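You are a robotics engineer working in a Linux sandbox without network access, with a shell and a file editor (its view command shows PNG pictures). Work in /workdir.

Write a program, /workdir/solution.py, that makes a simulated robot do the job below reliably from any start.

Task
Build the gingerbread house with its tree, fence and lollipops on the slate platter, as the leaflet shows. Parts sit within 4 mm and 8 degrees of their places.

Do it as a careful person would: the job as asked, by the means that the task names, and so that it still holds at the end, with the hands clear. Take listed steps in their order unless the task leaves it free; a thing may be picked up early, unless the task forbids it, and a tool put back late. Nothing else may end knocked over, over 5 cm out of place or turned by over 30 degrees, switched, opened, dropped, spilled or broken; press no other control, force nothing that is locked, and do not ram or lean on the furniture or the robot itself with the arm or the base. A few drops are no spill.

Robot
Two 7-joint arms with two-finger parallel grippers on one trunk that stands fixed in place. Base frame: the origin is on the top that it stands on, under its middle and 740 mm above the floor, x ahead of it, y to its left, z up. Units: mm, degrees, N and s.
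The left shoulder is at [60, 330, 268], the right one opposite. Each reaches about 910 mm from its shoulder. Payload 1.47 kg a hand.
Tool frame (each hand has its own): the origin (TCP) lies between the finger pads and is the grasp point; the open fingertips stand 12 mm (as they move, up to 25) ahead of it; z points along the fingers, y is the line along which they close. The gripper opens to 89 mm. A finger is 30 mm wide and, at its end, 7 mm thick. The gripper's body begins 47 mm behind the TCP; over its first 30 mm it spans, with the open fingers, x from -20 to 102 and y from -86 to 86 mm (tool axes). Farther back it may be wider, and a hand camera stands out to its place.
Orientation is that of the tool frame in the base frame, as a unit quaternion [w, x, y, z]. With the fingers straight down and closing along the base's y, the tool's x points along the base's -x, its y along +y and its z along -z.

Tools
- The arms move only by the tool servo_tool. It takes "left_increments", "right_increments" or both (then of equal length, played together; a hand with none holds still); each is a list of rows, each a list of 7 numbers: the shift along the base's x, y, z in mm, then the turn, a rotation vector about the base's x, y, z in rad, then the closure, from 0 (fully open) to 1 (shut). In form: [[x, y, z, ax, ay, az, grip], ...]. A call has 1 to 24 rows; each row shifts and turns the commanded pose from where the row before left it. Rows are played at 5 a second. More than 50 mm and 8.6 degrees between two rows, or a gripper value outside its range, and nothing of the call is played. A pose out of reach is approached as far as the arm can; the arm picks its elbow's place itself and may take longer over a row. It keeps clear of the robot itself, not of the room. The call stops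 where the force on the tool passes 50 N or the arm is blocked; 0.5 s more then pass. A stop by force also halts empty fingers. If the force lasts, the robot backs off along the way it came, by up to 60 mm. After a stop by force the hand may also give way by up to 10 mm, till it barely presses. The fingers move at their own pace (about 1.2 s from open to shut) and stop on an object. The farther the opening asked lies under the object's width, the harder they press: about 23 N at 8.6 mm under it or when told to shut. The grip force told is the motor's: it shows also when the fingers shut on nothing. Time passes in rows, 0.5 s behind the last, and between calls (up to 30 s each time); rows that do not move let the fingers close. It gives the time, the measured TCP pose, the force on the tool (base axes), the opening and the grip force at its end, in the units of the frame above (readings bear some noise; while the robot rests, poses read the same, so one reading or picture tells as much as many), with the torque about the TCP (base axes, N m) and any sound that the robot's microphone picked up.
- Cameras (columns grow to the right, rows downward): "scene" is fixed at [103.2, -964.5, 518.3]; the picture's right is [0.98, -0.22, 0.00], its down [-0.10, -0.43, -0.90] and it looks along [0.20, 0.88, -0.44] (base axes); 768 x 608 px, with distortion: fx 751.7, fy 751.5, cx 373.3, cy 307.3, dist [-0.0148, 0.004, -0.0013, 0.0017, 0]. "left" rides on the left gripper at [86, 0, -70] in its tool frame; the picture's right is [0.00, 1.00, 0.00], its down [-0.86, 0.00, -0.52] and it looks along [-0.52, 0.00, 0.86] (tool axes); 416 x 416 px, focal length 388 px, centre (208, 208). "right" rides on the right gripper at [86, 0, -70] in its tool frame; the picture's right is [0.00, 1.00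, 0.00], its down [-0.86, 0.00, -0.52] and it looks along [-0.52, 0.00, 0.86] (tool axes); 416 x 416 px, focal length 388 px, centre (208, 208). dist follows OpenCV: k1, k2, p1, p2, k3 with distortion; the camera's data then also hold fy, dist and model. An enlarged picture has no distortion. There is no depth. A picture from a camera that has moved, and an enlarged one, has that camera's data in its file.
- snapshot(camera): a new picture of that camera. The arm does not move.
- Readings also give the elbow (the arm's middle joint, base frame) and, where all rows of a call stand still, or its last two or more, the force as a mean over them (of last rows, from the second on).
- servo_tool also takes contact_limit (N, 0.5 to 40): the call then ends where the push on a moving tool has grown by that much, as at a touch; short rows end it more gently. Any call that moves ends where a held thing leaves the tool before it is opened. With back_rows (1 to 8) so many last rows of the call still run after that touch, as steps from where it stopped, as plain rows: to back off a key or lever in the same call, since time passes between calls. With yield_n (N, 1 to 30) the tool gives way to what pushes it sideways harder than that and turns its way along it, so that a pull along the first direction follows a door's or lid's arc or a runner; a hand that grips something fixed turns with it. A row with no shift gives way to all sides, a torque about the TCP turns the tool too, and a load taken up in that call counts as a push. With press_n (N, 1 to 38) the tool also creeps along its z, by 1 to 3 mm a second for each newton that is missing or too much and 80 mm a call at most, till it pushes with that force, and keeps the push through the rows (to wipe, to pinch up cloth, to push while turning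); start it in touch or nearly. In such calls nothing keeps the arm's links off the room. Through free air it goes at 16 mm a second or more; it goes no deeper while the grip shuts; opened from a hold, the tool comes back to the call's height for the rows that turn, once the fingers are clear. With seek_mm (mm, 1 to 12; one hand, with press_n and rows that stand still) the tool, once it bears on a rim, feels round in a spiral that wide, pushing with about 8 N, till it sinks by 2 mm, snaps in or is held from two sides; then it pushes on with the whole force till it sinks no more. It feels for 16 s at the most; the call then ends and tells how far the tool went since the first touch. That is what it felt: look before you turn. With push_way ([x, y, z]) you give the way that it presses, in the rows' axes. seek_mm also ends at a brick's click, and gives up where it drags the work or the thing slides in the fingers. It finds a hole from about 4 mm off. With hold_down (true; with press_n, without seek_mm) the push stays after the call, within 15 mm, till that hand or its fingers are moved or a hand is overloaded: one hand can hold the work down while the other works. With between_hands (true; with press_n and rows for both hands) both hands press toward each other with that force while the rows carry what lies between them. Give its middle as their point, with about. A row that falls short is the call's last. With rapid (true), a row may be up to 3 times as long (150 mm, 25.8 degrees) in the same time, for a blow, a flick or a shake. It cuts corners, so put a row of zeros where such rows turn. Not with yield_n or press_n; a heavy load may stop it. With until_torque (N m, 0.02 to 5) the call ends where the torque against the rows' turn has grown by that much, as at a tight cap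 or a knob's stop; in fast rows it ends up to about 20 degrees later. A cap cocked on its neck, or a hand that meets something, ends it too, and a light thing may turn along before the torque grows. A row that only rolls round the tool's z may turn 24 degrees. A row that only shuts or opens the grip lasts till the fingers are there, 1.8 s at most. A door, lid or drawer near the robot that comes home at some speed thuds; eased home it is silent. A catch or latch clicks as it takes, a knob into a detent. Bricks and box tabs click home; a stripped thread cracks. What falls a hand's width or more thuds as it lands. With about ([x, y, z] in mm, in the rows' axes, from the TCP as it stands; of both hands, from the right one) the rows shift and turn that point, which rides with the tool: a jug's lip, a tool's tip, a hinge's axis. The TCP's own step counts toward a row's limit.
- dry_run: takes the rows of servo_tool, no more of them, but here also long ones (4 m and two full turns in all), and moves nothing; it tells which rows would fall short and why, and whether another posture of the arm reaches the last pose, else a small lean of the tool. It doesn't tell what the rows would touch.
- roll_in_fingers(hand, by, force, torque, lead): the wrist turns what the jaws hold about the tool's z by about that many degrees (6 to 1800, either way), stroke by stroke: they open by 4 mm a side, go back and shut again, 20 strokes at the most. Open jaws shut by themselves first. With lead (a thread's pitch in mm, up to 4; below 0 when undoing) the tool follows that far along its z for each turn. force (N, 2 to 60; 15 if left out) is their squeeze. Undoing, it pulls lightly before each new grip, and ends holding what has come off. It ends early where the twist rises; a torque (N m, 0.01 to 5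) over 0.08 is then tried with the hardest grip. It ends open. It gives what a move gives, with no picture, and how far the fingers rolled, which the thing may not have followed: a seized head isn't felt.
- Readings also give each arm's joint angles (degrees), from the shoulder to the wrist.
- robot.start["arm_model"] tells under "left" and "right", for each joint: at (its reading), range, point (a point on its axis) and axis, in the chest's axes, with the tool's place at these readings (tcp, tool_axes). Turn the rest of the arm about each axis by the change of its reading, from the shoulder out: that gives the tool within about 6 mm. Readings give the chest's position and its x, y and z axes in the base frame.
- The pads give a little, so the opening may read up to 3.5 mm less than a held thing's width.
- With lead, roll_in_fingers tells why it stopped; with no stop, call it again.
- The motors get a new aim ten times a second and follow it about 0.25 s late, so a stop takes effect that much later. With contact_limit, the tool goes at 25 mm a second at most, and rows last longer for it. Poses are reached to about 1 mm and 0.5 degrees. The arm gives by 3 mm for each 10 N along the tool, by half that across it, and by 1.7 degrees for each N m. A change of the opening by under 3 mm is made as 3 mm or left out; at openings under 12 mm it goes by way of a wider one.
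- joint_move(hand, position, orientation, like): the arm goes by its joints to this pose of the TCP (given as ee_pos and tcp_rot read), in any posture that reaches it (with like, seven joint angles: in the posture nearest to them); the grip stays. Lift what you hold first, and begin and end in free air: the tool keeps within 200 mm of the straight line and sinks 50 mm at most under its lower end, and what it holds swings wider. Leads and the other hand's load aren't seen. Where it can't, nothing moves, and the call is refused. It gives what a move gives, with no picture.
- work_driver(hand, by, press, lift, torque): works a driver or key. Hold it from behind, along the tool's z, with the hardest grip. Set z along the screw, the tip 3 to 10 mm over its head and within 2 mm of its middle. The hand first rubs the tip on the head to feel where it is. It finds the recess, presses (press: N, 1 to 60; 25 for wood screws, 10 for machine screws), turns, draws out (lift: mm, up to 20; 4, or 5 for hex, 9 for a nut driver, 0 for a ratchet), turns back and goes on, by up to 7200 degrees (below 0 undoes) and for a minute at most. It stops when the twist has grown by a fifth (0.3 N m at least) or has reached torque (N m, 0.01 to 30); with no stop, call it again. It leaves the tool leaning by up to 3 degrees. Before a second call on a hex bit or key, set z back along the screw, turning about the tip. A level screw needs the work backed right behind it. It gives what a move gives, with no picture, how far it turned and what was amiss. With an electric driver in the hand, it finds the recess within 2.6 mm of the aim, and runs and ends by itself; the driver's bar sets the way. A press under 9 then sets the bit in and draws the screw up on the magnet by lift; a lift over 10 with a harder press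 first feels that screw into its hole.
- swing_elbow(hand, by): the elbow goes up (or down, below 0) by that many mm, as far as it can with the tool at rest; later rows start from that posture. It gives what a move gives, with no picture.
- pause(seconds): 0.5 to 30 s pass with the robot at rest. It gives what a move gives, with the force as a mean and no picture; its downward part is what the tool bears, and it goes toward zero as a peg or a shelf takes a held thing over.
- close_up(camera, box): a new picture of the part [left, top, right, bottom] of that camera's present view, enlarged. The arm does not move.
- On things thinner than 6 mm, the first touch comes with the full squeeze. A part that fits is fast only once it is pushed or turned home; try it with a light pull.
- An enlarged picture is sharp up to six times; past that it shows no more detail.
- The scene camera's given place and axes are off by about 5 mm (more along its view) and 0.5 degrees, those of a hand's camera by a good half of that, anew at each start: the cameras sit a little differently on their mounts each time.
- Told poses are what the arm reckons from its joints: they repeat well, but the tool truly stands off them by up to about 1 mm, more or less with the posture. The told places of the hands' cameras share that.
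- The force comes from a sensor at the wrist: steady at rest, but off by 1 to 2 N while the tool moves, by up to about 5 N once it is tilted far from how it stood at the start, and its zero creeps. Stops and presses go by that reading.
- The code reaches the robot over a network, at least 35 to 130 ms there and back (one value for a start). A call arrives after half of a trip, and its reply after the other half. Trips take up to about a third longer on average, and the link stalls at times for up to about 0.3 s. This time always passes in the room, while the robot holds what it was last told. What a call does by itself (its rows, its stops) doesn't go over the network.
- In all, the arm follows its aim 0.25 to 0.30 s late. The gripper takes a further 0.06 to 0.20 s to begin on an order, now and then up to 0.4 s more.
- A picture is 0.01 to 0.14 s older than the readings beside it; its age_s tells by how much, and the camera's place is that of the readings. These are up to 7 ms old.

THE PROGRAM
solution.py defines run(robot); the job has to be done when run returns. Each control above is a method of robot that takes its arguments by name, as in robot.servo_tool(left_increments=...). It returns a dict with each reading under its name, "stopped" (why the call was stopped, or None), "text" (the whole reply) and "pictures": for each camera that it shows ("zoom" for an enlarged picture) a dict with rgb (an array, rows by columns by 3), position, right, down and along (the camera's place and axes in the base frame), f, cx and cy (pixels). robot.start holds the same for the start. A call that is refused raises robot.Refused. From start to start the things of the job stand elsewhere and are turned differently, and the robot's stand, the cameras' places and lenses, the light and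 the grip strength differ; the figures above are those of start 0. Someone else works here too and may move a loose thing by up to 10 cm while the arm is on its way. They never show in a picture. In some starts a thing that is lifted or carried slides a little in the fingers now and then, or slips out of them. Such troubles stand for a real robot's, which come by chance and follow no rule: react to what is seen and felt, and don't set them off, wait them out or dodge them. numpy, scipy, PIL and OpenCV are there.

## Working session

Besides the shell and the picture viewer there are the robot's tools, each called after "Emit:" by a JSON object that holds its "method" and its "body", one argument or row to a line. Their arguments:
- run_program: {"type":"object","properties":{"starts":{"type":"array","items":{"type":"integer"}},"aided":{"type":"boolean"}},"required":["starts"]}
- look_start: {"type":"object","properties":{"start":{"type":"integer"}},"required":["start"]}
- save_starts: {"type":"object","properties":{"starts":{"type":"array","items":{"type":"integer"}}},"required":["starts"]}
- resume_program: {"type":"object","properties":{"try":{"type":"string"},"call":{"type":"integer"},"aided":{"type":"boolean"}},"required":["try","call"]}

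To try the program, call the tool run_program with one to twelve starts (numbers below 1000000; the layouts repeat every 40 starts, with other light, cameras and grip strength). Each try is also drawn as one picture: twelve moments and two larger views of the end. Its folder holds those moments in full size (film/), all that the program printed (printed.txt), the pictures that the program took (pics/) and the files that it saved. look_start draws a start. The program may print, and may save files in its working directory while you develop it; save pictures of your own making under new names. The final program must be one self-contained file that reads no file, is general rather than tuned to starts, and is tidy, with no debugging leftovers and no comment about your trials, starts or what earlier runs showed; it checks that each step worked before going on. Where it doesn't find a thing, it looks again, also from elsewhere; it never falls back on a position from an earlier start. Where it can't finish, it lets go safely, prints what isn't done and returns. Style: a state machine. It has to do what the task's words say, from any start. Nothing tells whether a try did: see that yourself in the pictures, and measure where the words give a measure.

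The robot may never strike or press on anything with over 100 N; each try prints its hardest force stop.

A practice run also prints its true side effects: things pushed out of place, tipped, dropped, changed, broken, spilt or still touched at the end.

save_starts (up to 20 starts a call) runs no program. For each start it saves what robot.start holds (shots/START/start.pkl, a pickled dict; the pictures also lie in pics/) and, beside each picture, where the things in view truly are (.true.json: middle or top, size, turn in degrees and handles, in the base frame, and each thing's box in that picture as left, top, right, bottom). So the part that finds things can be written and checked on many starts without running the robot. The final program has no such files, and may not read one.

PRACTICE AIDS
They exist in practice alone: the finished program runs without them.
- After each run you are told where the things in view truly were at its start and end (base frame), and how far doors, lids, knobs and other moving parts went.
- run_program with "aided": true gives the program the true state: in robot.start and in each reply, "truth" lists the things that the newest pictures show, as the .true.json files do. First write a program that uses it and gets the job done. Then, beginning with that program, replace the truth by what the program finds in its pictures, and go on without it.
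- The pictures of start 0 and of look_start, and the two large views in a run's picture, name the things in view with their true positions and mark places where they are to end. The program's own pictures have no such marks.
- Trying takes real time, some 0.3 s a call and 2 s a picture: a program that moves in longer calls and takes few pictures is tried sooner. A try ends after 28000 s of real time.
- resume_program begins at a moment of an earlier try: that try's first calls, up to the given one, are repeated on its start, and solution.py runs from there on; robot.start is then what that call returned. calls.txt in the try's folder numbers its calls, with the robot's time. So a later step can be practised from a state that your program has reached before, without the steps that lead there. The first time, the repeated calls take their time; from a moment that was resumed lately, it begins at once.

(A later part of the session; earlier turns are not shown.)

Emit:
{"method": "run_program", "body": {
  "starts": [142,136,85,87,89,91,92,93,94,95,97,98]
}}

```text
start 142: the program ran to its end; ended at 1836 s after 1007 calls; force stops 0; side effects: none; picture: runs/051_start142/film.png
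truly, at the start (base frame, mm): slate platter middle [362.0, -310.0, 12.0], turned -89.0 degrees; gingerbread side wall middle [294.0, -70.0, 36.0], turned -84.0 degrees; gingerbread side wall middle [332.0, -66.0, 36.0], turned -84.0 degrees; gingerbread door gable middle [370.0, -62.0, 52.0], turned -84.0 degrees; gingerbread back gable middle [408.0, -58.0, 52.0], turned -84.0 degrees; gingerbread roof panel middle [69.0, -164.0, 11.0], turned -109.0 degrees; gingerbread roof panel middle [230.0, -588.0, 11.0], turned -104.0 degrees; striped candy stick middle [201.0, -340.0, 12.0], turned -8.0 degrees; forked tree biscuit middle [421.0, -517.0, 37.0], turned -89.0 degrees; pointed tree biscuit middle [459.0, -517.0, 45.0], turned -89.0 degrees; fence biscuit middle [383.0, -517.0, 26.0], turned -89.0 degrees; orange lollipop middle [149.0, -473.0, 6.0], turned -64.0 degrees; orange lollipop middle [448.0, -641.0, 6.0], turned 153.0 degrees; wall biscuit holder middle [351.0, -64.0, 9.0], turned -84.0 degrees; gingerbread leaflet middle [634.0, -240.0, 133.0], turned -89.0 degrees; green biscuit cutter middle [380.0, 130.0, 16.0], turned 25.0 degrees
truly, at the end (base frame, mm): slate platter middle [362.0, -310.0, 12.0], turned -89.0 degrees; gingerbread side wall middle [379.0, -301.0, 40.0], turned 1.0 degrees; gingerbread side wall middle [377.0, -229.0, 40.0], turned -179.0 degrees; gingerbread door gable middle [342.0, -267.0, 56.0], turned -89.0 degrees; gingerbread back gable middle [414.0, -265.0, 56.0], turned -89.0 degrees; gingerbread roof panel middle [379.0, -298.0, 90.0], turned -89.0 degrees; gingerbread roof panel middle [379.0, -234.0, 90.0], turned -89.0 degrees; striped candy stick middle [380.0, -266.0, 107.0], turned -89.0 degrees; forked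 tree biscuit middle [398.0, -387.0, 41.0], turned -88.0 degrees; pointed tree biscuit middle [398.0, -387.0, 49.0], turned 2.0 degrees; fence biscuit middle [311.0, -386.0, 30.0], turned -88.0 degrees; orange lollipop middle [299.0, -307.0, 38.0], turned 163.0 degrees; orange lollipop middle [294.0, -227.0, 38.0], turned 41.0 degrees; pink biscuit cutter middle [260.0, 375.0, 16.0], turned -67.0 degrees; yellow biscuit cutter middle [295.0, 460.0, 16.0], turned 2.0 degrees; white biscuit cutter middle [485.0, 335.0, 16.0], turned 71.0 degrees
left roof: the part has turned in the fingers
left roof: the fingers closed on nothing
left roof: the fingers closed on nothing
left roof: the fingers closed on nothing
left roof: the fingers closed on nothing
left roof: the fingers closed on nothing
left roof: the fingers closed on nothing
left roof: the fingers closed on nothing
left roof: the fingers closed on nothing
back gable: the part has left the fingers
back gable: no part is in sight and in reach
The house is built.

start 136: the program ran to its end; ended at 1066 s after 583 calls; force stops 0; side effects: none; picture: runs/051_start136/film.png
truly, at the start (base frame, mm): slate platter middle [362.0, -122.0, 12.0], turned -93.0 degrees; gingerbread side wall middle [333.0, 96.0, 36.0], turned -78.0 degrees; gingerbread side wall middle [370.0, 104.0, 36.0], turned -78.0 degrees; gingerbread door gable middle [407.0, 113.0, 52.0], turned -78.0 degrees; gingerbread back gable middle [444.0, 121.0, 52.0], turned -78.0 degrees; gingerbread roof panel middle [151.0, 81.0, 11.0], turned -74.0 degrees; gingerbread roof panel middle [226.0, -327.0, 11.0], turned 88.0 degrees; striped candy stick middle [226.0, -173.0, 12.0], turned -16.0 degrees; forked tree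 biscuit middle [422.0, -344.0, 37.0], turned -84.0 degrees; pointed tree biscuit middle [460.0, -340.0, 45.0], turned -84.0 degrees; fence biscuit middle [384.0, -348.0, 26.0], turned -84.0 degrees; garden biscuit holder middle [403.0, -346.0, 12.0], turned -84.0 degrees; gingerbread leaflet middle [610.0, -89.0, 133.0], turned -94.0 degrees; wall biscuit holder middle [388.0, 108.0, 9.0], turned -78.0 degrees; stick rest middle [226.0, -173.0, 6.0], turned -106.0 degrees
truly, at the end (base frame, mm): slate platter middle [362.0, -122.0, 12.0], turned -93.0 degrees; gingerbread side wall middle [381.0, -114.0, 40.0], turned 177.0 degrees; gingerbread side wall middle [385.0, -42.0, 40.0], turned 177.0 degrees; gingerbread door gable middle [347.0, -76.0, 56.0], turned -93.0 degrees; gingerbread back gable middle [418.0, -80.0, 56.0], turned -93.0 degrees; gingerbread roof panel middle [384.0, -47.0, 90.0], turned -93.0 degrees; gingerbread roof panel middle [381.0, -110.0, 90.0], turned 87.0 degrees; striped candy stick middle [383.0, -78.0, 107.0], turned -93.0 degrees; forked tree biscuit middle [393.0, -201.0, 41.0], turned -92.0 degrees; pointed tree biscuit middle [393.0, -200.0, 49.0], turned -4.0 degrees; fence biscuit middle [307.0, -193.0, 30.0], turned -93.0 degrees; orange lollipop middle [304.0, -33.0, 38.0], turned 38.0 degrees; orange lollipop middle [299.0, -114.0, 38.0], turned 75.0 degrees; stoneware crock middle [360.0, 465.0, 22.0], turned -90.0 degrees; purple biscuit cutter middle [260.0, 350.0, 16.0], turned -90.0 degrees; red biscuit cutter middle [255.0, 465.0, 16.0], turned -44.0 degrees
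right lollipop: the part or the platter is not seen as expected
The house is built.

start 85: the program ran to its end; ended at 1177 s after 646 calls; force stops 0; side effects: none; picture: runs/051_start85/film.png
truly, at the start (base frame, mm): slate platter middle [372.0, -116.0, 12.0], turned -95.0 degrees; gingerbread side wall middle [340.0, 118.0, 36.0], turned -100.0 degrees; gingerbread side wall middle [378.0, 112.0, 36.0], turned -100.0 degrees; gingerbread door gable middle [415.0, 106.0, 52.0], turned -100.0 degrees; gingerbread back gable middle [453.0, 99.0, 52.0], turned -100.0 degrees; gingerbread roof panel middle [195.0, 25.0, 11.0], turned 50.0 degrees; gingerbread roof panel middle [167.0, -225.0, 11.0], turned 174.0 degrees; striped candy stick middle [237.0, -102.0, 12.0], turned 3.0 degrees; forked tree biscuit middle [424.0, -332.0, 37.0], turned -90.0 degrees; pointed tree biscuit middle [462.0, -332.0, 45.0], turned -90.0 degrees; fence biscuit middle [386.0, -332.0, 26.0], turned -90.0 degrees; orange lollipop middle [310.0, -436.0, 6.0], turned 107.0 degrees; orange lollipop middle [223.0, -392.0, 6.0], turned 47.0 degrees; garden biscuit holder middle [405.0, -332.0, 12.0], turned -90.0 degrees; gingerbread leaflet middle [639.0, -186.0, 133.0], turned -90.0 degrees; wall biscuit holder middle [397.0, 109.0, 9.0], turned -100.0 degrees
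truly, at the end (base frame, mm): slate platter middle [372.0, -116.0, 12.0], turned -95.0 degrees; gingerbread side wall middle [391.0, -109.0, 40.0], turned 175.0 degrees; gingerbread side wall middle [397.0, -37.0, 40.0], turned 175.0 degrees; gingerbread door gable middle [358.0, -69.0, 56.0], turned -95.0 degrees; gingerbread back gable middle [430.0, -76.0, 56.0], turned -95.0 degrees; gingerbread roof panel middle [398.0, -41.0, 90.0], turned -95.0 degrees; gingerbread roof panel middle [391.0, -104.0, 90.0], turned -95.0 degrees; striped candy stick middle [393.0, -72.0, 107.0], turned -95.0 degrees; forked tree biscuit middle [400.0, -197.0, 41.0], turned -96.0 degrees; pointed tree biscuit middle [400.0, -198.0, 49.0], turned 174.0 degrees; fence biscuit middle [314.0, -186.0, 30.0], turned -94.0 degrees; orange lollipop middle [309.0, -107.0, 38.0], turned -69.0 degrees; orange lollipop middle [314.0, -27.0, 38.0], turned -147.0 degrees; green biscuit cutter middle [380.0, 330.0, 16.0], turned 25.0 degrees; stoneware crock middle [360.0, 465.0, 22.0], turned -90.0 degrees; purple biscuit cutter middle [260.0, 350.0, 16.0], turned -90.0 degrees
left wall: the part has left the fingers
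left lollipop: the part has left the fingers
left lollipop: the part has left the fingers
The house is built.

start 87: the program ran to its end; ended at 863 s after 505 calls; force stops 0; side effects: none; picture: runs/051_start87/film.png
truly, at the start (base frame, mm): slate platter middle [393.0, -111.0, 12.0], turned -94.0 degrees; gingerbread side wall middle [323.0, 106.0, 36.0], turned -70.0 degrees; gingerbread side wall middle [358.0, 119.0, 36.0], turned -70.0 degrees; gingerbread door gable middle [394.0, 132.0, 52.0], turned -70.0 degrees; gingerbread back gable middle [430.0, 145.0, 52.0], turned -70.0 degrees; gingerbread roof panel middle [223.0, 20.0, 11.0], turned -2.0 degrees; gingerbread roof panel middle [209.0, -303.0, 11.0], turned -172.0 degrees; striped candy stick middle [199.0, -121.0, 12.0], turned -21.0 degrees; forked tree biscuit middle [406.0, -326.0, 37.0], turned -87.0 degrees; pointed tree biscuit middle [444.0, -324.0, 45.0], turned -87.0 degrees; fence biscuit middle [368.0, -328.0, 26.0], turned -87.0 degrees; orange lollipop middle [328.0, -422.0, 6.0], turned 108.0 degrees; orange lollipop middle [205.0, -428.0, 6.0], turned 173.0 degrees; gingerbread leaflet middle [619.0, -143.0, 133.0], turned -87.0 degrees; garden biscuit holder middle [387.0, -327.0, 12.0], turned -87.0 degrees; wall biscuit holder middle [376.0, 126.0, 9.0], turned -70.0 degrees
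truly, at the end (base frame, mm): slate platter middle [393.0, -111.0, 12.0], turned -94.0 degrees; gingerbread side wall middle [411.0, -104.0, 40.0], turned 176.0 degrees; gingerbread side wall middle [416.0, -32.0, 40.0], turned 176.0 degrees; gingerbread door gable middle [378.0, -65.0, 56.0], turned -94.0 degrees; gingerbread back gable middle [450.0, -70.0, 56.0], turned -94.0 degrees; gingerbread roof panel middle [416.0, -36.0, 90.0], turned -94.0 degrees; gingerbread roof panel middle [411.0, -99.0, 90.0], turned -94.0 degrees; striped candy stick middle [414.0, -67.0, 107.0], turned -94.0 degrees; forked tree biscuit middle [422.0, -192.0, 41.0], turned -94.0 degrees; pointed tree biscuit middle [422.0, -192.0, 49.0], turned -3.0 degrees; fence biscuit middle [336.0, -181.0, 30.0], turned -95.0 degrees; orange lollipop middle [337.0, -21.0, 38.0], turned 38.0 degrees; orange lollipop middle [329.0, -102.0, 38.0], turned 41.0 degrees; green biscuit cutter middle [380.0, 330.0, 16.0], turned 25.0 degrees; stoneware crock middle [360.0, 465.0, 22.0], turned -90.0 degrees; purple biscuit cutter middle [260.0, 350.0, 16.0], turned -90.0 degrees
The house is built.

start 89: the program ran to its end; ended at 898 s after 517 calls; force stops 0; side effects: none; picture: runs/051_start89/film.png
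truly, at the start (base frame, mm): slate platter middle [311.0, -57.0, 12.0], turned -90.0 degrees; gingerbread side wall middle [343.0, 154.0, 36.0], turned -93.0 degrees; gingerbread side wall middle [381.0, 152.0, 36.0], turned -93.0 degrees; gingerbread door gable middle [419.0, 150.0, 52.0], turned -93.0 degrees; gingerbread back gable middle [457.0, 148.0, 52.0], turned -93.0 degrees; gingerbread roof panel middle [220.0, 152.0, 11.0], turned 122.0 degrees; gingerbread roof panel middle [101.0, -197.0, 11.0], turned 178.0 degrees; striped candy stick middle [136.0, -45.0, 12.0], turned 37.0 degrees; forked tree biscuit middle [340.0, -301.0, 37.0], turned -100.0 degrees; pointed tree biscuit middle [377.0, -307.0, 45.0], turned -100.0 degrees; fence biscuit middle [303.0, -295.0, 26.0], turned -100.0 degrees; orange lollipop middle [464.0, -89.0, 6.0], turned -49.0 degrees; orange lollipop middle [100.0, -85.0, 6.0], turned 119.0 degrees; garden biscuit holder middle [321.0, -298.0, 12.0], turned -100.0 degrees; gingerbread leaflet middle [594.0, -41.0, 133.0], turned -88.0 degrees; wall biscuit holder middle [400.0, 151.0, 9.0], turned -93.0 degrees
truly, at the end (base frame, mm): slate platter middle [311.0, -57.0, 12.0], turned -90.0 degrees; gingerbread side wall middle [329.0, -49.0, 40.0], turned 180.0 degrees; gingerbread side wall middle [329.0, 23.0, 40.0], turned 180.0 degrees; gingerbread door gable middle [292.0, -13.0, 56.0], turned -90.0 degrees; gingerbread back gable middle [364.0, -13.0, 56.0], turned -90.0 degrees; gingerbread roof panel middle [327.0, 19.0, 90.0], turned 90.0 degrees; gingerbread roof panel middle [328.0, -45.0, 90.0], turned -90.0 degrees; striped candy stick middle [329.0, -13.0, 107.0], turned -90.0 degrees; forked tree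 biscuit middle [345.0, -135.0, 41.0], turned -90.0 degrees; pointed tree biscuit middle [346.0, -136.0, 49.0], turned -179.0 degrees; fence biscuit middle [259.0, -133.0, 30.0], turned -90.0 degrees; orange lollipop middle [247.0, -51.0, 38.0], turned 101.0 degrees; orange lollipop middle [247.0, 26.0, 38.0], turned 120.0 degrees; green biscuit cutter middle [330.0, 380.0, 16.0], turned 25.0 degrees; wooden lid middle [445.0, 440.0, 18.0], turned -90.0 degrees; orange biscuit cutter middle [245.0, 320.0, 16.0], turned -21.0 degrees
The house is built.

start 91: the program ran to its end; ended at 927 s after 526 calls; force stops 0; side effects: none; picture: runs/051_start91/film.png
truly, at the start (base frame, mm): slate platter middle [329.0, -47.0, 12.0], turned -91.0 degrees; gingerbread side wall middle [271.0, 178.0, 36.0], turned -89.0 degrees; gingerbread side wall middle [309.0, 179.0, 36.0], turned -89.0 degrees; gingerbread door gable middle [347.0, 180.0, 52.0], turned -89.0 degrees; gingerbread back gable middle [385.0, 181.0, 52.0], turned -89.0 degrees; gingerbread roof panel middle [112.0, 88.0, 11.0], turned 99.0 degrees; gingerbread roof panel middle [223.0, -321.0, 11.0], turned 65.0 degrees; striped candy stick middle [193.0, -42.0, 12.0], turned 4.0 degrees; forked tree biscuit middle [455.0, -299.0, 37.0], turned -94.0 degrees; pointed tree biscuit middle [493.0, -301.0, 45.0], turned -94.0 degrees; fence biscuit middle [417.0, -296.0, 26.0], turned -94.0 degrees; orange lollipop middle [159.0, -152.0, 6.0], turned -147.0 degrees; orange lollipop middle [112.0, -214.0, 6.0], turned 138.0 degrees; gingerbread leaflet middle [560.0, 17.0, 133.0], turned -94.0 degrees; wall biscuit holder middle [328.0, 180.0, 9.0], turned -89.0 degrees; garden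 biscuit holder middle [436.0, -297.0, 12.0], turned -94.0 degrees
truly, at the end (base frame, mm): slate platter middle [329.0, -47.0, 12.0], turned -91.0 degrees; gingerbread side wall middle [347.0, -39.0, 40.0], turned 179.0 degrees; gingerbread side wall middle [349.0, 33.0, 40.0], turned 179.0 degrees; gingerbread door gable middle [312.0, -2.0, 56.0], turned -91.0 degrees; gingerbread back gable middle [384.0, -4.0, 56.0], turned -91.0 degrees; gingerbread roof panel middle [348.0, 29.0, 90.0], turned 89.0 degrees; gingerbread roof panel middle [347.0, -35.0, 90.0], turned 89.0 degrees; striped candy stick middle [348.0, -3.0, 107.0], turned -91.0 degrees; forked tree biscuit middle [361.0, -127.0, 41.0], turned -91.0 degrees; pointed tree biscuit middle [361.0, -127.0, 49.0], turned 177.0 degrees; fence biscuit middle [275.0, -120.0, 30.0], turned -91.0 degrees; orange lollipop middle [266.0, -40.0, 38.0], turned 38.0 degrees; orange lollipop middle [267.0, 41.0, 38.0], turned 60.0 degrees; orange biscuit cutter middle [245.0, 320.0, 16.0], turned -21.0 degrees; stoneware crock middle [310.0, 515.0, 22.0], turned -90.0 degrees; purple biscuit cutter middle [210.0, 400.0, 16.0], turned -90.0 degrees
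The house is built.

start 92: the program ran to its end; ended at 1255 s after 723 calls; force stops 0; side effects: none; picture: runs/051_start92/film.png
truly, at the start (base frame, mm): slate platter middle [370.0, -310.0, 12.0], turned -90.0 degrees; gingerbread side wall middle [335.0, -52.0, 36.0], turned -92.0 degrees; gingerbread side wall middle [373.0, -53.0, 36.0], turned -92.0 degrees; gingerbread door gable middle [411.0, -54.0, 52.0], turned -92.0 degrees; gingerbread back gable middle [449.0, -55.0, 52.0], turned -92.0 degrees; gingerbread roof panel middle [171.0, -51.0, 11.0], turned -47.0 degrees; gingerbread roof panel middle [145.0, -466.0, 11.0], turned -156.0 degrees; striped candy stick middle [246.0, -303.0, 12.0], turned 2.0 degrees; forked tree biscuit middle [398.0, -575.0, 37.0], turned -102.0 degrees; pointed tree biscuit middle [435.0, -583.0, 45.0], turned -102.0 degrees; fence biscuit middle [361.0, -568.0, 26.0], turned -102.0 degrees; orange lollipop middle [248.0, -432.0, 6.0], turned -48.0 degrees; orange lollipop middle [166.0, -317.0, 6.0], turned 38.0 degrees; wall biscuit holder middle [392.0, -54.0, 9.0], turned -92.0 degrees; garden biscuit holder middle [379.0, -572.0, 12.0], turned -102.0 degrees; green biscuit cutter middle [380.0, 130.0, 16.0], turned 25.0 degrees
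truly, at the end (base frame, mm): slate platter middle [370.0, -310.0, 12.0], turned -90.0 degrees; gingerbread side wall middle [389.0, -301.0, 40.0], turned 180.0 degrees; gingerbread side wall middle [389.0, -229.0, 40.0], turned 180.0 degrees; gingerbread door gable middle [353.0, -265.0, 56.0], turned -90.0 degrees; gingerbread back gable middle [425.0, -265.0, 56.0], turned -90.0 degrees; gingerbread roof panel middle [388.0, -234.0, 90.0], turned -90.0 degrees; gingerbread roof panel middle [389.0, -297.0, 90.0], turned -90.0 degrees; striped candy stick middle [389.0, -265.0, 107.0], turned 90.0 degrees; forked tree biscuit middle [405.0, -388.0, 41.0], turned -89.0 degrees; pointed tree biscuit middle [406.0, -388.0, 49.0], turned 1.0 degrees; fence biscuit middle [319.0, -385.0, 30.0], turned -90.0 degrees; orange lollipop middle [305.0, -226.0, 38.0], turned 19.0 degrees; orange lollipop middle [304.0, -305.0, 38.0], turned 178.0 degrees; pink biscuit cutter middle [260.0, 375.0, 16.0], turned -67.0 degrees; yellow biscuit cutter middle [295.0, 460.0, 16.0], turned 2.0 degrees; white biscuit cutter middle [485.0, 335.0, 16.0], turned 71.0 degrees
right wall: the part has left the fingers
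candy stick: the part has left the fingers
right lollipop: the part or the platter is not seen as expected
right lollipop: the part or the platter is not seen as expected
right lollipop: the part or the platter is not seen as expected
right lollipop: the part or the platter is not seen as expected
The house is built.

start 93: the program ran to its end; ended at 1331 s after 668 calls; force stops 0; side effects: none; picture: runs/051_start93/film.png
truly, at the start (base frame, mm): slate platter middle [370.0, -110.0, 12.0], turned -90.0 degrees; gingerbread side wall middle [339.0, 103.0, 36.0], turned -88.0 degrees; gingerbread side wall middle [377.0, 105.0, 36.0], turned -88.0 degrees; gingerbread door gable middle [414.0, 107.0, 52.0], turned -88.0 degrees; gingerbread back gable middle [452.0, 108.0, 52.0], turned -88.0 degrees; gingerbread roof panel middle [143.0, 52.0, 11.0], turned 101.0 degrees; gingerbread roof panel middle [192.0, -332.0, 11.0], turned 64.0 degrees; striped candy stick middle [240.0, -200.0, 12.0], turned -10.0 degrees; forked tree biscuit middle [416.0, -352.0, 37.0], turned -94.0 degrees; pointed tree biscuit middle [454.0, -355.0, 45.0], turned -94.0 degrees; fence biscuit middle [378.0, -349.0, 26.0], turned -94.0 degrees; orange lollipop middle [176.0, -161.0, 6.0], turned -67.0 degrees; orange lollipop middle [418.0, -286.0, 10.0], turned 121.0 degrees; gingerbread leaflet middle [595.0, -103.0, 133.0], turned -91.0 degrees; wall biscuit holder middle [395.0, 106.0, 9.0], turned -88.0 degrees; garden biscuit holder middle [397.0, -350.0, 12.0], turned -94.0 degrees
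truly, at the end (base frame, mm): slate platter middle [370.0, -110.0, 12.0], turned -90.0 degrees; gingerbread side wall middle [388.0, -30.0, 40.0], turned -180.0 degrees; gingerbread side wall middle [388.0, -101.0, 40.0], turned -180.0 degrees; gingerbread door gable middle [352.0, -65.0, 56.0], turned -90.0 degrees; gingerbread back gable middle [424.0, -65.0, 56.0], turned -90.0 degrees; gingerbread roof panel middle [387.0, -34.0, 90.0], turned -90.0 degrees; gingerbread roof panel middle [388.0, -97.0, 90.0], turned 90.0 degrees; striped candy stick middle [388.0, -65.0, 107.0], turned 90.0 degrees; forked tree biscuit middle [405.0, -188.0, 41.0], turned -91.0 degrees; pointed tree biscuit middle [405.0, -188.0, 49.0], turned 0.0 degrees; fence biscuit middle [318.0, -184.0, 30.0], turned -90.0 degrees; orange lollipop middle [308.0, -25.0, 38.0], turned 22.0 degrees; orange lollipop middle [305.0, -106.0, 38.0], turned 23.0 degrees; green biscuit cutter middle [380.0, 330.0, 16.0], turned 25.0 degrees; stoneware crock middle [360.0, 465.0, 22.0], turned -90.0 degrees; purple biscuit cutter middle [260.0, 350.0, 16.0], turned -90.0 degrees
right wall: the part has left the fingers
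left wall: the part has left the fingers
left lollipop: the part has left the fingers
The house is built.

start 94: the program ran to its end; ended at 977 s after 573 calls; force stops 0; side effects: none; picture: runs/051_start94/film.png
truly, at the start (base frame, mm): slate platter middle [402.0, -316.0, 12.0], turned -88.0 degrees; gingerbread side wall middle [344.0, -64.0, 36.0], turned -86.0 degrees; gingerbread side wall middle [382.0, -61.0, 36.0], turned -86.0 degrees; gingerbread door gable middle [419.0, -58.0, 52.0], turned -86.0 degrees; gingerbread back gable middle [457.0, -56.0, 52.0], turned -86.0 degrees; gingerbread roof panel middle [150.0, -96.0, 11.0], turned 127.0 degrees; gingerbread roof panel middle [170.0, -488.0, 11.0], turned 103.0 degrees; striped candy stick middle [210.0, -271.0, 12.0], turned 10.0 degrees; forked tree biscuit middle [425.0, -567.0, 37.0], turned -94.0 degrees; pointed tree biscuit middle [463.0, -570.0, 45.0], turned -94.0 degrees; fence biscuit middle [387.0, -564.0, 26.0], turned -94.0 degrees; orange lollipop middle [195.0, -402.0, 6.0], turned 117.0 degrees; orange lollipop middle [164.0, -589.0, 6.0], turned -125.0 degrees; wall biscuit holder middle [401.0, -60.0, 9.0], turned -86.0 degrees; orange biscuit cutter middle [295.0, 70.0, 16.0], turned -21.0 degrees; green biscuit cutter middle [380.0, 130.0, 16.0], turned 25.0 degrees
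truly, at the end (base frame, mm): slate platter middle [402.0, -316.0, 12.0], turned -88.0 degrees; gingerbread side wall middle [420.0, -307.0, 40.0], turned 1.0 degrees; gingerbread side wall middle [418.0, -235.0, 40.0], turned -179.0 degrees; gingerbread door gable middle [384.0, -272.0, 56.0], turned -89.0 degrees; gingerbread back gable middle [454.0, -270.0, 56.0], turned -88.0 degrees; gingerbread roof panel middle [417.0, -240.0, 90.0], turned 92.0 degrees; gingerbread roof panel middle [419.0, -303.0, 90.0], turned -88.0 degrees; striped candy stick middle [419.0, -271.0, 107.0], turned 92.0 degrees; forked tree biscuit middle [440.0, -393.0, 41.0], turned -89.0 degrees; pointed tree biscuit middle [440.0, -392.0, 49.0], turned 1.0 degrees; fence biscuit middle [353.0, -393.0, 30.0], turned -89.0 degrees; orange lollipop middle [338.0, -233.0, 38.0], turned 20.0 degrees; orange lollipop middle [340.0, -314.0, 38.0], turned 144.0 degrees; teal biscuit cutter middle [390.0, 400.0, 16.0], turned 48.0 degrees; pink biscuit cutter middle [260.0, 375.0, 16.0], turned -67.0 degrees; yellow biscuit cutter middle [295.0, 460.0, 16.0], turned 2.0 degrees
left lollipop: the part or the platter is not seen as expected
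The house is built.

start 95: the program ran to its end; ended at 997 s after 555 calls; force stops 0; side effects: none; picture: runs/051_start95/film.png
truly, at the start (base frame, mm): slate platter middle [369.0, -112.0, 12.0], turned -93.0 degrees; gingerbread side wall middle [328.0, 127.0, 36.0], turned -71.0 degrees; gingerbread side wall middle [364.0, 140.0, 36.0], turned -71.0 degrees; gingerbread door gable middle [400.0, 152.0, 52.0], turned -71.0 degrees; gingerbread back gable middle [436.0, 165.0, 52.0], turned -71.0 degrees; gingerbread roof panel middle [136.0, 215.0, 11.0], turned 102.0 degrees; gingerbread roof panel middle [113.0, -97.0, 11.0], turned -174.0 degrees; forked tree biscuit middle [270.0, -357.0, 37.0], turned -119.0 degrees; pointed tree biscuit middle [304.0, -376.0, 45.0], turned -119.0 degrees; fence biscuit middle [237.0, -339.0, 26.0], turned -119.0 degrees; orange lollipop middle [492.0, -400.0, 6.0], turned 42.0 degrees; orange lollipop middle [415.0, -353.0, 6.0], turned 117.0 degrees; gingerbread leaflet middle [593.0, -34.0, 133.0], turned -92.0 degrees; garden biscuit holder middle [254.0, -348.0, 12.0], turned -119.0 degrees; wall biscuit holder middle [382.0, 146.0, 9.0], turned -71.0 degrees
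truly, at the end (base frame, mm): slate platter middle [369.0, -112.0, 12.0], turned -93.0 degrees; gingerbread side wall middle [387.0, -104.0, 40.0], turned 178.0 degrees; gingerbread side wall middle [390.0, -32.0, 40.0], turned 177.0 degrees; gingerbread door gable middle [353.0, -67.0, 56.0], turned -92.0 degrees; gingerbread back gable middle [424.0, -70.0, 56.0], turned -92.0 degrees; gingerbread roof panel middle [387.0, -100.0, 90.0], turned 88.0 degrees; gingerbread roof panel middle [390.0, -36.0, 90.0], turned 88.0 degrees; striped candy stick middle [389.0, -68.0, 107.0], turned 88.0 degrees; forked tree biscuit middle [400.0, -192.0, 41.0], turned -93.0 degrees; pointed tree biscuit middle [400.0, -191.0, 49.0], turned 178.0 degrees; fence biscuit middle [313.0, -185.0, 30.0], turned 88.0 degrees; orange lollipop middle [307.0, -25.0, 38.0], turned 16.0 degrees; orange lollipop middle [304.0, -106.0, 38.0], turned 58.0 degrees; wooden lid middle [445.0, 390.0, 18.0], turned -90.0 degrees; stoneware crock middle [310.0, 465.0, 22.0], turned -90.0 degrees; purple biscuit cutter middle [210.0, 350.0, 16.0], turned -90.0 degrees
right roof: the part does not sit right
The house is built.

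start 97: the program ran to its end; ended at 1425 s after 748 calls; force stops 0; side effects: none; picture: runs/051_start97/film.png
truly, at the start (base frame, mm): slate platter middle [367.0, -115.0, 12.0], turned -89.0 degrees; gingerbread side wall middle [337.0, 131.0, 36.0], turned -90.0 degrees; gingerbread side wall middle [375.0, 131.0, 36.0], turned -90.0 degrees; gingerbread door gable middle [413.0, 131.0, 52.0], turned -90.0 degrees; gingerbread back gable middle [451.0, 131.0, 52.0], turned -90.0 degrees; gingerbread roof panel middle [200.0, 61.0, 11.0], turned -69.0 degrees; gingerbread roof panel middle [191.0, -341.0, 11.0], turned -172.0 degrees; striped candy stick middle [226.0, -47.0, 12.0], turned -35.0 degrees; forked tree biscuit middle [398.0, -328.0, 37.0], turned -91.0 degrees; pointed tree biscuit middle [436.0, -329.0, 45.0], turned -91.0 degrees; fence biscuit middle [360.0, -328.0, 26.0], turned -91.0 degrees; orange lollipop middle [494.0, -340.0, 6.0], turned 9.0 degrees; orange lollipop middle [489.0, -217.0, 6.0], turned 34.0 degrees; garden biscuit holder middle [379.0, -328.0, 12.0], turned -91.0 degrees; wall biscuit holder middle [394.0, 131.0, 9.0], turned -90.0 degrees; gingerbread leaflet middle [643.0, -202.0, 133.0], turned -89.0 degrees
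truly, at the end (base frame, mm): slate platter middle [367.0, -115.0, 12.0], turned -89.0 degrees; gingerbread side wall middle [385.0, -106.0, 40.0], turned -179.0 degrees; gingerbread side wall middle [383.0, -34.0, 40.0], turned -179.0 degrees; gingerbread door gable middle [348.0, -70.0, 56.0], turned -89.0 degrees; gingerbread back gable middle [420.0, -69.0, 56.0], turned -89.0 degrees; gingerbread roof panel middle [381.0, -38.0, 90.0], turned -89.0 degrees; gingerbread roof panel middle [383.0, -101.0, 90.0], turned -89.0 degrees; striped candy stick middle [384.0, -70.0, 107.0], turned 91.0 degrees; forked tree biscuit middle [404.0, -192.0, 41.0], turned -89.0 degrees; pointed tree biscuit middle [404.0, -192.0, 49.0], turned 1.0 degrees; fence biscuit middle [318.0, -191.0, 30.0], turned -89.0 degrees; orange lollipop middle [303.0, -110.0, 38.0], turned 26.0 degrees; orange lollipop middle [300.0, -33.0, 38.0], turned 24.0 degrees; green biscuit cutter middle [380.0, 330.0, 16.0], turned 25.0 degrees; stoneware crock middle [360.0, 465.0, 22.0], turned -90.0 degrees; orange biscuit cutter middle [295.0, 270.0, 16.0], turned -21.0 degrees
left lollipop: the part has left the fingers
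left lollipop: the part did not go home
left lollipop: the part or the platter is not seen as expected
left lollipop: the part does not sit right
right lollipop: the part has left the fingers
The house is built.

start 98: the program ran to its end; ended at 887 s after 511 calls; force stops 0; side effects: none; picture: runs/051_start98/film.png
truly, at the start (base frame, mm): slate platter middle [379.0, -294.0, 12.0], turned -93.0 degrees; gingerbread side wall middle [332.0, -42.0, 36.0], turned -92.0 degrees; gingerbread side wall middle [370.0, -43.0, 36.0], turned -92.0 degrees; gingerbread door gable middle [408.0, -44.0, 52.0], turned -92.0 degrees; gingerbread back gable middle [446.0, -46.0, 52.0], turned -92.0 degrees; gingerbread roof panel middle [175.0, -507.0, 11.0], turned -84.0 degrees; striped candy stick middle [218.0, -400.0, 12.0], turned -18.0 degrees; forked tree biscuit middle [399.0, -533.0, 37.0], turned -87.0 degrees; pointed tree biscuit middle [437.0, -531.0, 45.0], turned -87.0 degrees; fence biscuit middle [361.0, -535.0, 26.0], turned -87.0 degrees; orange lollipop middle [348.0, -449.0, 6.0], turned -23.0 degrees; orange lollipop middle [264.0, -649.0, 6.0], turned -108.0 degrees; wall biscuit holder middle [389.0, -44.0, 9.0], turned -92.0 degrees; green biscuit cutter middle [380.0, 130.0, 16.0], turned 25.0 degrees; purple biscuit cutter middle [260.0, 150.0, 16.0], turned -90.0 degrees; wooden lid middle [495.0, 190.0, 18.0], turned -90.0 degrees
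truly, at the end (base frame, mm): slate platter middle [379.0, -294.0, 12.0], turned -93.0 degrees; gingerbread side wall middle [398.0, -286.0, 40.0], turned -3.0 degrees; gingerbread side wall middle [401.0, -214.0, 40.0], turned 177.0 degrees; gingerbread door gable middle [363.0, -249.0, 56.0], turned -93.0 degrees; gingerbread back gable middle [436.0, -252.0, 56.0], turned -93.0 degrees; gingerbread roof panel middle [401.0, -219.0, 90.0], turned -93.0 degrees; gingerbread roof panel middle [398.0, -282.0, 90.0], turned 87.0 degrees; striped candy stick middle [400.0, -250.0, 107.0], turned 87.0 degrees; forked tree biscuit middle [411.0, -373.0, 41.0], turned -93.0 degrees; pointed tree biscuit middle [411.0, -373.0, 49.0], turned -4.0 degrees; fence biscuit middle [324.0, -366.0, 30.0], turned -93.0 degrees; orange lollipop middle [317.0, -287.0, 38.0], turned -113.0 degrees; orange lollipop middle [321.0, -205.0, 38.0], turned 36.0 degrees; teal biscuit cutter middle [390.0, 400.0, 16.0], turned 48.0 degrees; pink biscuit cutter middle [260.0, 375.0, 16.0], turned -67.0 degrees; yellow biscuit cutter middle [295.0, 460.0, 16.0], turned 2.0 degrees
The house is built.
```

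```bash
cd /workdir/dev; grep -n "" ../runs/051_start142/notes.txt | awk '$2>=170 && $2<=620' | cut -c1-190 | head -130
```

```text
43: 174  323    fit#19 [42, 43] P m0.77/410 [ 1.1 -0.5] | door ga m0.89/295 [-1.4 -0.1 -1. ] [-0.1  0.1  0.1] 
44: 179  327    fit#20 [44, 45] P m0.79/393 [ 0.1 -0.1] | door ga m0.87/256 [ 0.1 -0.2 -0.1] [ 0.  -0.1 -0.2] 
45: 186  343    fit#21 [46, 47] P m0.86/305 [ 0.3 -0.3] | door ga m0.66/210 [ 0.  -0.2  0.8] [0.1 0.1 0. ] 
46: 186  343 insert open 5.6 squeeze 5.3 misfit 0.7 0.4 cpu 3
47: 192  352    fit#22 [48, 49] P m0.76/365 [0.3 0.1] | door ga m0.74/312 [-0.2 -0.   0. ] [ 0.2  1.  -0.2] 
48: 192  352 check  misfit 1.0 1.1 cpu 0
49: 192  352 == left roof right cost 2.1 width 16 
50: 198  365    fit#23 [50] roof m0.93/160 [-0.6  0.5  0.2] [ 0.  -0.2 -0. ] 
51: 201  372 pick open 16.0 squeeze 4.4 cpu 0
52: 205  383    low carry n 28 fall mean 61 max 117 astray 15
53: 211  393    fit#24 [51, 52] P m0.72/422 [-1.   0.8] | roof m0.73/148 [-0.7 -0.3 16.3] [ -1.3 177.8   0.5] 
54: 211  393 PRINT left roof: the part has turned in the fingers
55: 214  400    fit#25 [] P m0.00/0 [0. 0.] 
56: 214  400    fit#26 [] wall ra m0.00/0 [0. 0. 0.] [0. 0. 0.] 
57: 214  400    fit#27 [] garden  m0.00/0 [0. 0. 0.] [0. 0. 0.] 
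58: 217  413    low carry n 21 fall mean 70 max 107 astray 2
59: 225  423    fit#28 [53, 54] roof m0.72/276 [ 0.4 -0.7 -0.9] [-2.2  1.4 -1.2] 
60: 229  432 hand_over open 16.0 squeeze 4.5 cpu 0
61: 229  432 PRINT left roof: the fingers closed on nothing
62: 242  453 REFUSED joint_move it found no way there; nothing moved
63: 243  453 REFUSED joint_move it found no way there; nothing moved
64: 245  455 REFUSED joint_move it found no way there; nothing moved
65: 247  457 REFUSED joint_move it found no way there; nothing moved
66: 254  466    fit#29 [55, 56, 57, 58] P m0.70/657 [ 1.7 -0.3] 
67: 254  466    fit#30 [55, 56, 57, 58] wall ra m0.85/556 [ 0.3  0.7 -0. ] [ 0.  0. -0.] 
68: 254  466    fit#31 [55, 56, 57, 58] garden  m0.62/34 [ 0.3  0.2 -0. ] [ 0.  0. -0.] 
69: 254  466    fit#32 [55, 56, 57, 58] lollipo m0.32/57 [ 0.3 -0.2  0.6] [-0.3  0.1  0.2] 
70: 259  486    low carry n 29 fall mean 80 max 107 astray 2
71: 267  496    fit#33 [59, 60] roof m0.70/271 [-0.1  0.8  0.9] [-0.8  0.8 -0.3] 
72: 271  504 hand_over open 16.0 squeeze 4.7 cpu 0
73: 271  504 PRINT left roof: the fingers closed on nothing
74: 290  533    fit#34 [61, 62, 63, 64] P m0.76/447 [ 0.7 -0.8] 
75: 290  533    fit#35 [61, 62, 63, 64] wall ra m0.87/514 [ 0.1 -0.3 -0. ] [0.  0.  0.1] 
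76: 290  533    fit#36 [61, 62, 63, 64] garden  m0.52/22 [ 0.2 -0.3  0. ] [ 0.  -0.  -0.1] 
77: 290  533    fit#37 [61, 62, 63, 64] back ga m0.42/96 [ 0.9  0.  -0.6] [0.7 1.1 0.2] misfit 1.3 1.6
78: 294  545    low carry n 7 fall mean 71 max 73 astray 6
79: 302  555    fit#38 [65, 66] roof m0.79/275 [-0.  -0.3 -0.6] [ 4.7 -0.5  0.9] 
80: 306  564 hand_over open 16.0 squeeze 4.2 cpu 0
81: 306  564 PRINT left roof: the fingers closed on nothing
82: 321  585    fit#39 [67, 68, 69] P m0.75/751 [-0.   0.8] 
83: 321  585    fit#40 [67, 68, 69] wall ra m0.89/207 [-0.2  0.6 -0. ] [ 0.   0.  -0.1] 
84: 321  585    fit#41 [67, 68, 69] garden  m0.76/72 [ 0.4 -1.6  0. ] [0.  0.  0.1] 
85: 325  598    low carry n 8 fall mean 77 max 130 astray 8
86: 333  608    fit#42 [70, 71] roof m0.79/275 [-0.   0.2 -0.3] [ 1.1 -0.8  0.2] 
87: 337  617 hand_over open 16.0 squeeze 4.4 cpu 0
88: 337  617 PRINT left roof: the fingers closed on nothing
89: 355  648    fit#43 [72, 73, 74, 75] P m0.75/1086 [ 0.3 -0.3] 
90: 355  648    fit#44 [72, 73, 74, 75] wall ra m0.81/544 [ 0.6 -0.  -0. ] [ 0. -0. -0.] 
91: 355  648    fit#45 [72, 73, 74, 75] garden  m0.80/245 [ 0.5 -0.3  0. ] [ 0. -0. -0.] 
92: 359  664    low carry n 13 fall mean 77 max 96 astray 22
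93: 366  674    fit#46 [76, 77] roof m0.78/274 [ 0.2 -0.5  0.2] [0.6 0.3 0.1] 
94: 370  682 hand_over open 16.0 squeeze 4.3 cpu 0
95: 370  682 PRINT left roof: the fingers closed on nothing
96: 388  713    fit#47 [78, 79, 80, 81] P m0.83/995 [-0.4  0.1] 
97: 388  713    fit#48 [78, 79, 80, 81] wall ra m0.85/274 [-0.2  0.2 -0. ] [ 0. -0.  0.] 
98: 388  713    fit#49 [78, 79, 80, 81] garden  m0.87/92 [ 0.  -0.4  0. ] [0.  0.  0.1] 
99: 388  713    fit#50 [78, 79, 80, 81] forked  m0.47/82 [-0.6 -0.1 -0.4] [ 0.6 -1.1  0.5] 
100: 392  728    low carry n 16 fall mean 74 max 94 astray 29
101: 400  739    fit#51 [82, 83] roof m0.74/264 [-0.4  0.4  0.3] [-4.1 -0.7 -1. ] 
102: 404  748 hand_over open 16.0 squeeze 3.9 cpu 0
103: 404  748 PRINT left roof: the fingers closed on nothing
104: 419  771 REFUSED joint_move it found no way there; nothing moved
105: 420  771 REFUSED joint_move it found no way there; nothing moved
106: 422  773 REFUSED joint_move it found no way there; nothing moved
107: 424  775 REFUSED joint_move it found no way there; nothing moved
108: 431  788    fit#52 [84, 85, 86, 87] P m0.81/892 [ 0.1 -0. ] 
109: 431  788    fit#53 [84, 85, 86, 87] wall ra m0.92/314 [ 0.7 -0.2 -0. ] [ 0. -0. -0.] 
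110: 431  788    fit#54 [84, 85, 86, 87] garden  m0.83/61 [ 0.5 -0.1  0. ] [ 0.  0. -0.] 
111: 431  788    fit#55 [84, 85, 86, 87] pointed m0.40/45 [-0.7 -0.3 -0.4] [ 0.4 -0.9 -0. ] 
112: 437  802    low carry n 7 fall mean 68 max 73 astray 22
113: 445  812    fit#56 [88, 89] roof m0.75/271 [-0.2  0.5  0.4] [-1.7 -0.2 -0.1] 
114: 449  821 hand_over open 16.0 squeeze 4.4 cpu 0
115: 449  821 PRINT left roof: the fingers closed on nothing
116: 466  851    fit#57 [90, 91, 92, 93] P m0.64/687 [-0.1 -0.3] 
117: 466  851    fit#58 [90, 91, 92, 93] wall ra m0.82/554 [-0.9 -0.3 -0. ] [ 0.  -0.   0.1] 
118: 466  851    fit#59 [90, 91, 92, 93] garden  m0.59/97 [ 1. -0.  0.] [ 0.   0.  -0.1] 
119: 466  851    fit#60 [90, 91, 92, 93] forked  m0.28/100 [ 0.2 -0.6  0.2] [ 0.7  0.  -0.1] 
120: 466  851    fit#61 [90, 91, 92, 93] fence m0.38/117 [ 0.7 -0.4  0.2] [1.  0.5 0.9] 
121: 466  851    fallen#62 forked tree None m0.50 cpu 4
122: 472  880    low carry n 50 fall mean 134 max 196 astray 50
123: 479  888    fit#63 [94, 95] roof m0.72/263 [-0.6 -0.7  3.5] [ 1.3 -0.9  0.1] 
124: 483  897 hand_over open 16.0 squeeze 4.3 cpu 0
125: 483  897 PRINT left roof: the fingers closed on nothing
126: 500  924    fit#64 [96, 97, 98, 99] P m0.73/268 [-0.1 -0.6] 
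127: 500  924    fit#65 [96, 97, 98, 99] wall ra m0.87/335 [ 0.4 -0.3 -0.1] [-0.   0.  -0.1] 
128: 500  924    fit#66 [96, 97, 98, 99] garden  m0.00/0 [0. 0. 0.] [0. 0. 0.] 
129: 500  924    fit#67 [96, 97, 98, 99] back ga m0.34/77 [-0.3 -0.  -0.1] [ 0.2 -0.5  0.2] misfit 0.5 1.3
130: 500  924    fallen#68 back gable None m0.50 cpu 4
131: 500  924    fallen#69 forked tree None m0.50 cpu 3
132: 500  924 search  cpu 10
133: 504  942 STOPPED servo_tool stopped in row 23 (right hand): the held thing left the tool; the commanded pose is now the measured one
134: 504  942 PRINT back gable: the part has left the fingers
135: 518  966 REFUSED joint_move it found no way there; nothing moved
136: 519  966 REFUSED joint_move it found no way there; nothing moved
137: 530  986    fit#70 [100, 101, 102, 103] P m0.74/373 [ 0.8 -0.5] 
138: 530  986    fit#71 [100, 101, 102, 103] wall ra m0.85/474 [ 0.2 -1.4  0. ] [ 0.   0.  -0.1] 
139: 530  986    fit#72 [100, 101, 102, 103] garden  m0.85/58 [ 0.5 -0.2  0. ] [-0.  0.  0.] 
140: 530  986    fallen#73 back gable None m0.50 cpu 4
141: 530  986    fit#74 [100, 101, 102, 103] roof m0.94/703 [0.4 0.1 0.1] [-0. -0.  0.] 
142: 530  986    fallen#75 roof (array([131.2,   1.9,  10.6]), array([-0.,  0.,  1.]), array([-0.9,  0.5, -0. ])) m0.95 cpu 4
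143: 530  986    fallen#76 forked tree None m0.50 cpu 3
144: 568 1074    fit#77 [110, 111, 112, 113] P m0.86/2248 [-2.3  1. ] 
145: 568 1074    fit#78 [110, 111, 112, 113] wall ra m0.93/378 [-1.   1.4 -0. ] [-0.   0.  -0.1] 
146: 568 1074    fit#79 [110, 111, 112, 113] garden  m0.86/357 [-0.6 -0.7  0. ] [ 0.   0.  -0.1] 
147: 568 1074    fallen#80 back gable None m0.50 cpu 4
148: 568 1074    fallen#81 forked tree None m0.50 cpu 3
149: 580 1110    fit#82 [114, 115, 116, 117] P m0.91/1337 [-0.9  2.7] 
150: 580 1110    fit#83 [114, 115, 116, 117] wall ra m0.40/32 [-0.1  0.   0. ] [-0.  0. -0.] 
151: 580 1110    fit#84 [114, 115, 116, 117] garden  m0.85/764 [-0.8  1.6 -0. ] [-0.   0.   0.1] 
152: 580 1110    fallen#85 back gable None m0.50 cpu 3
153: 580 1110    fallen#86 forked tree (array([ 420.2, -516. ,   38.1]), array([-1., -0.,  0.]), array([0., 0., 1.])) m0.75 cpu 2
154: 592 1138    fit#87 [118, 119, 120, 121] P m0.88/801 [-0.8 -1.1] 
155: 592 1138    fit#88 [118, 119, 120, 121] wall ra m0.89/91 [-1.   0.7  0. ] [-0.  -0.   0.2] 
156: 592 1138    fit#89 [118, 119, 120, 121] garden  m0.95/258 [-1.3  0.2  0. ] [ 0.  -0.   0.2] 
157: 592 1138    fit#90 [118, 119, 120, 121] door ga m0.45/53 [-0.7 -0.   0. ] [-0.2 -0.6 -0.8] misfit 1.7 0.8
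158: 592 1138    fallen#91 back gable None m0.50 cpu 4
159: 604 1166    fit#92 [122, 123, 124, 125] P m0.62/466 [ 2.5 -2.1] 
160: 604 1166    fit#93 [122, 123, 124, 125] wall ra m0.91/656 [ 1.7 -1.6 -0. ] [ 0.   0.  -0.1] 
161: 604 1166    fit#94 [122, 123, 124, 125] garden  m0.00/15 [0. 0. 0.] [0. 0. 0.] 
162: 604 1166    fit#95 [122, 123, 124, 125] candy s m0.47/286 [ 1.4 -0.2 -0.2] [ 1.  -0.1 -1.1] 
163: 604 1166    fallen#96 back gable None m0.50 cpu 3
164: 616 1196    fit#97 [126, 127, 128, 129] P m0.17/117 [ 0.3 -0.3] 
165: 616 1196    fit#98 [126, 127, 128, 129] wall ra m0.80/109 [-0.3 -0.8  0. ] [ 0.  0. -0.] 
166: 616 1196    fit#99 [126, 127, 128, 129] garden  m0.00/0 [0. 0. 0.] [0. 0. 0.] 
167: 616 1196    fallen#100 back gable None m0.50 cpu 3
168: 616 1196 search  cpu 70
169: 616 1196 PRINT back gable: no part is in sight and in reach
```

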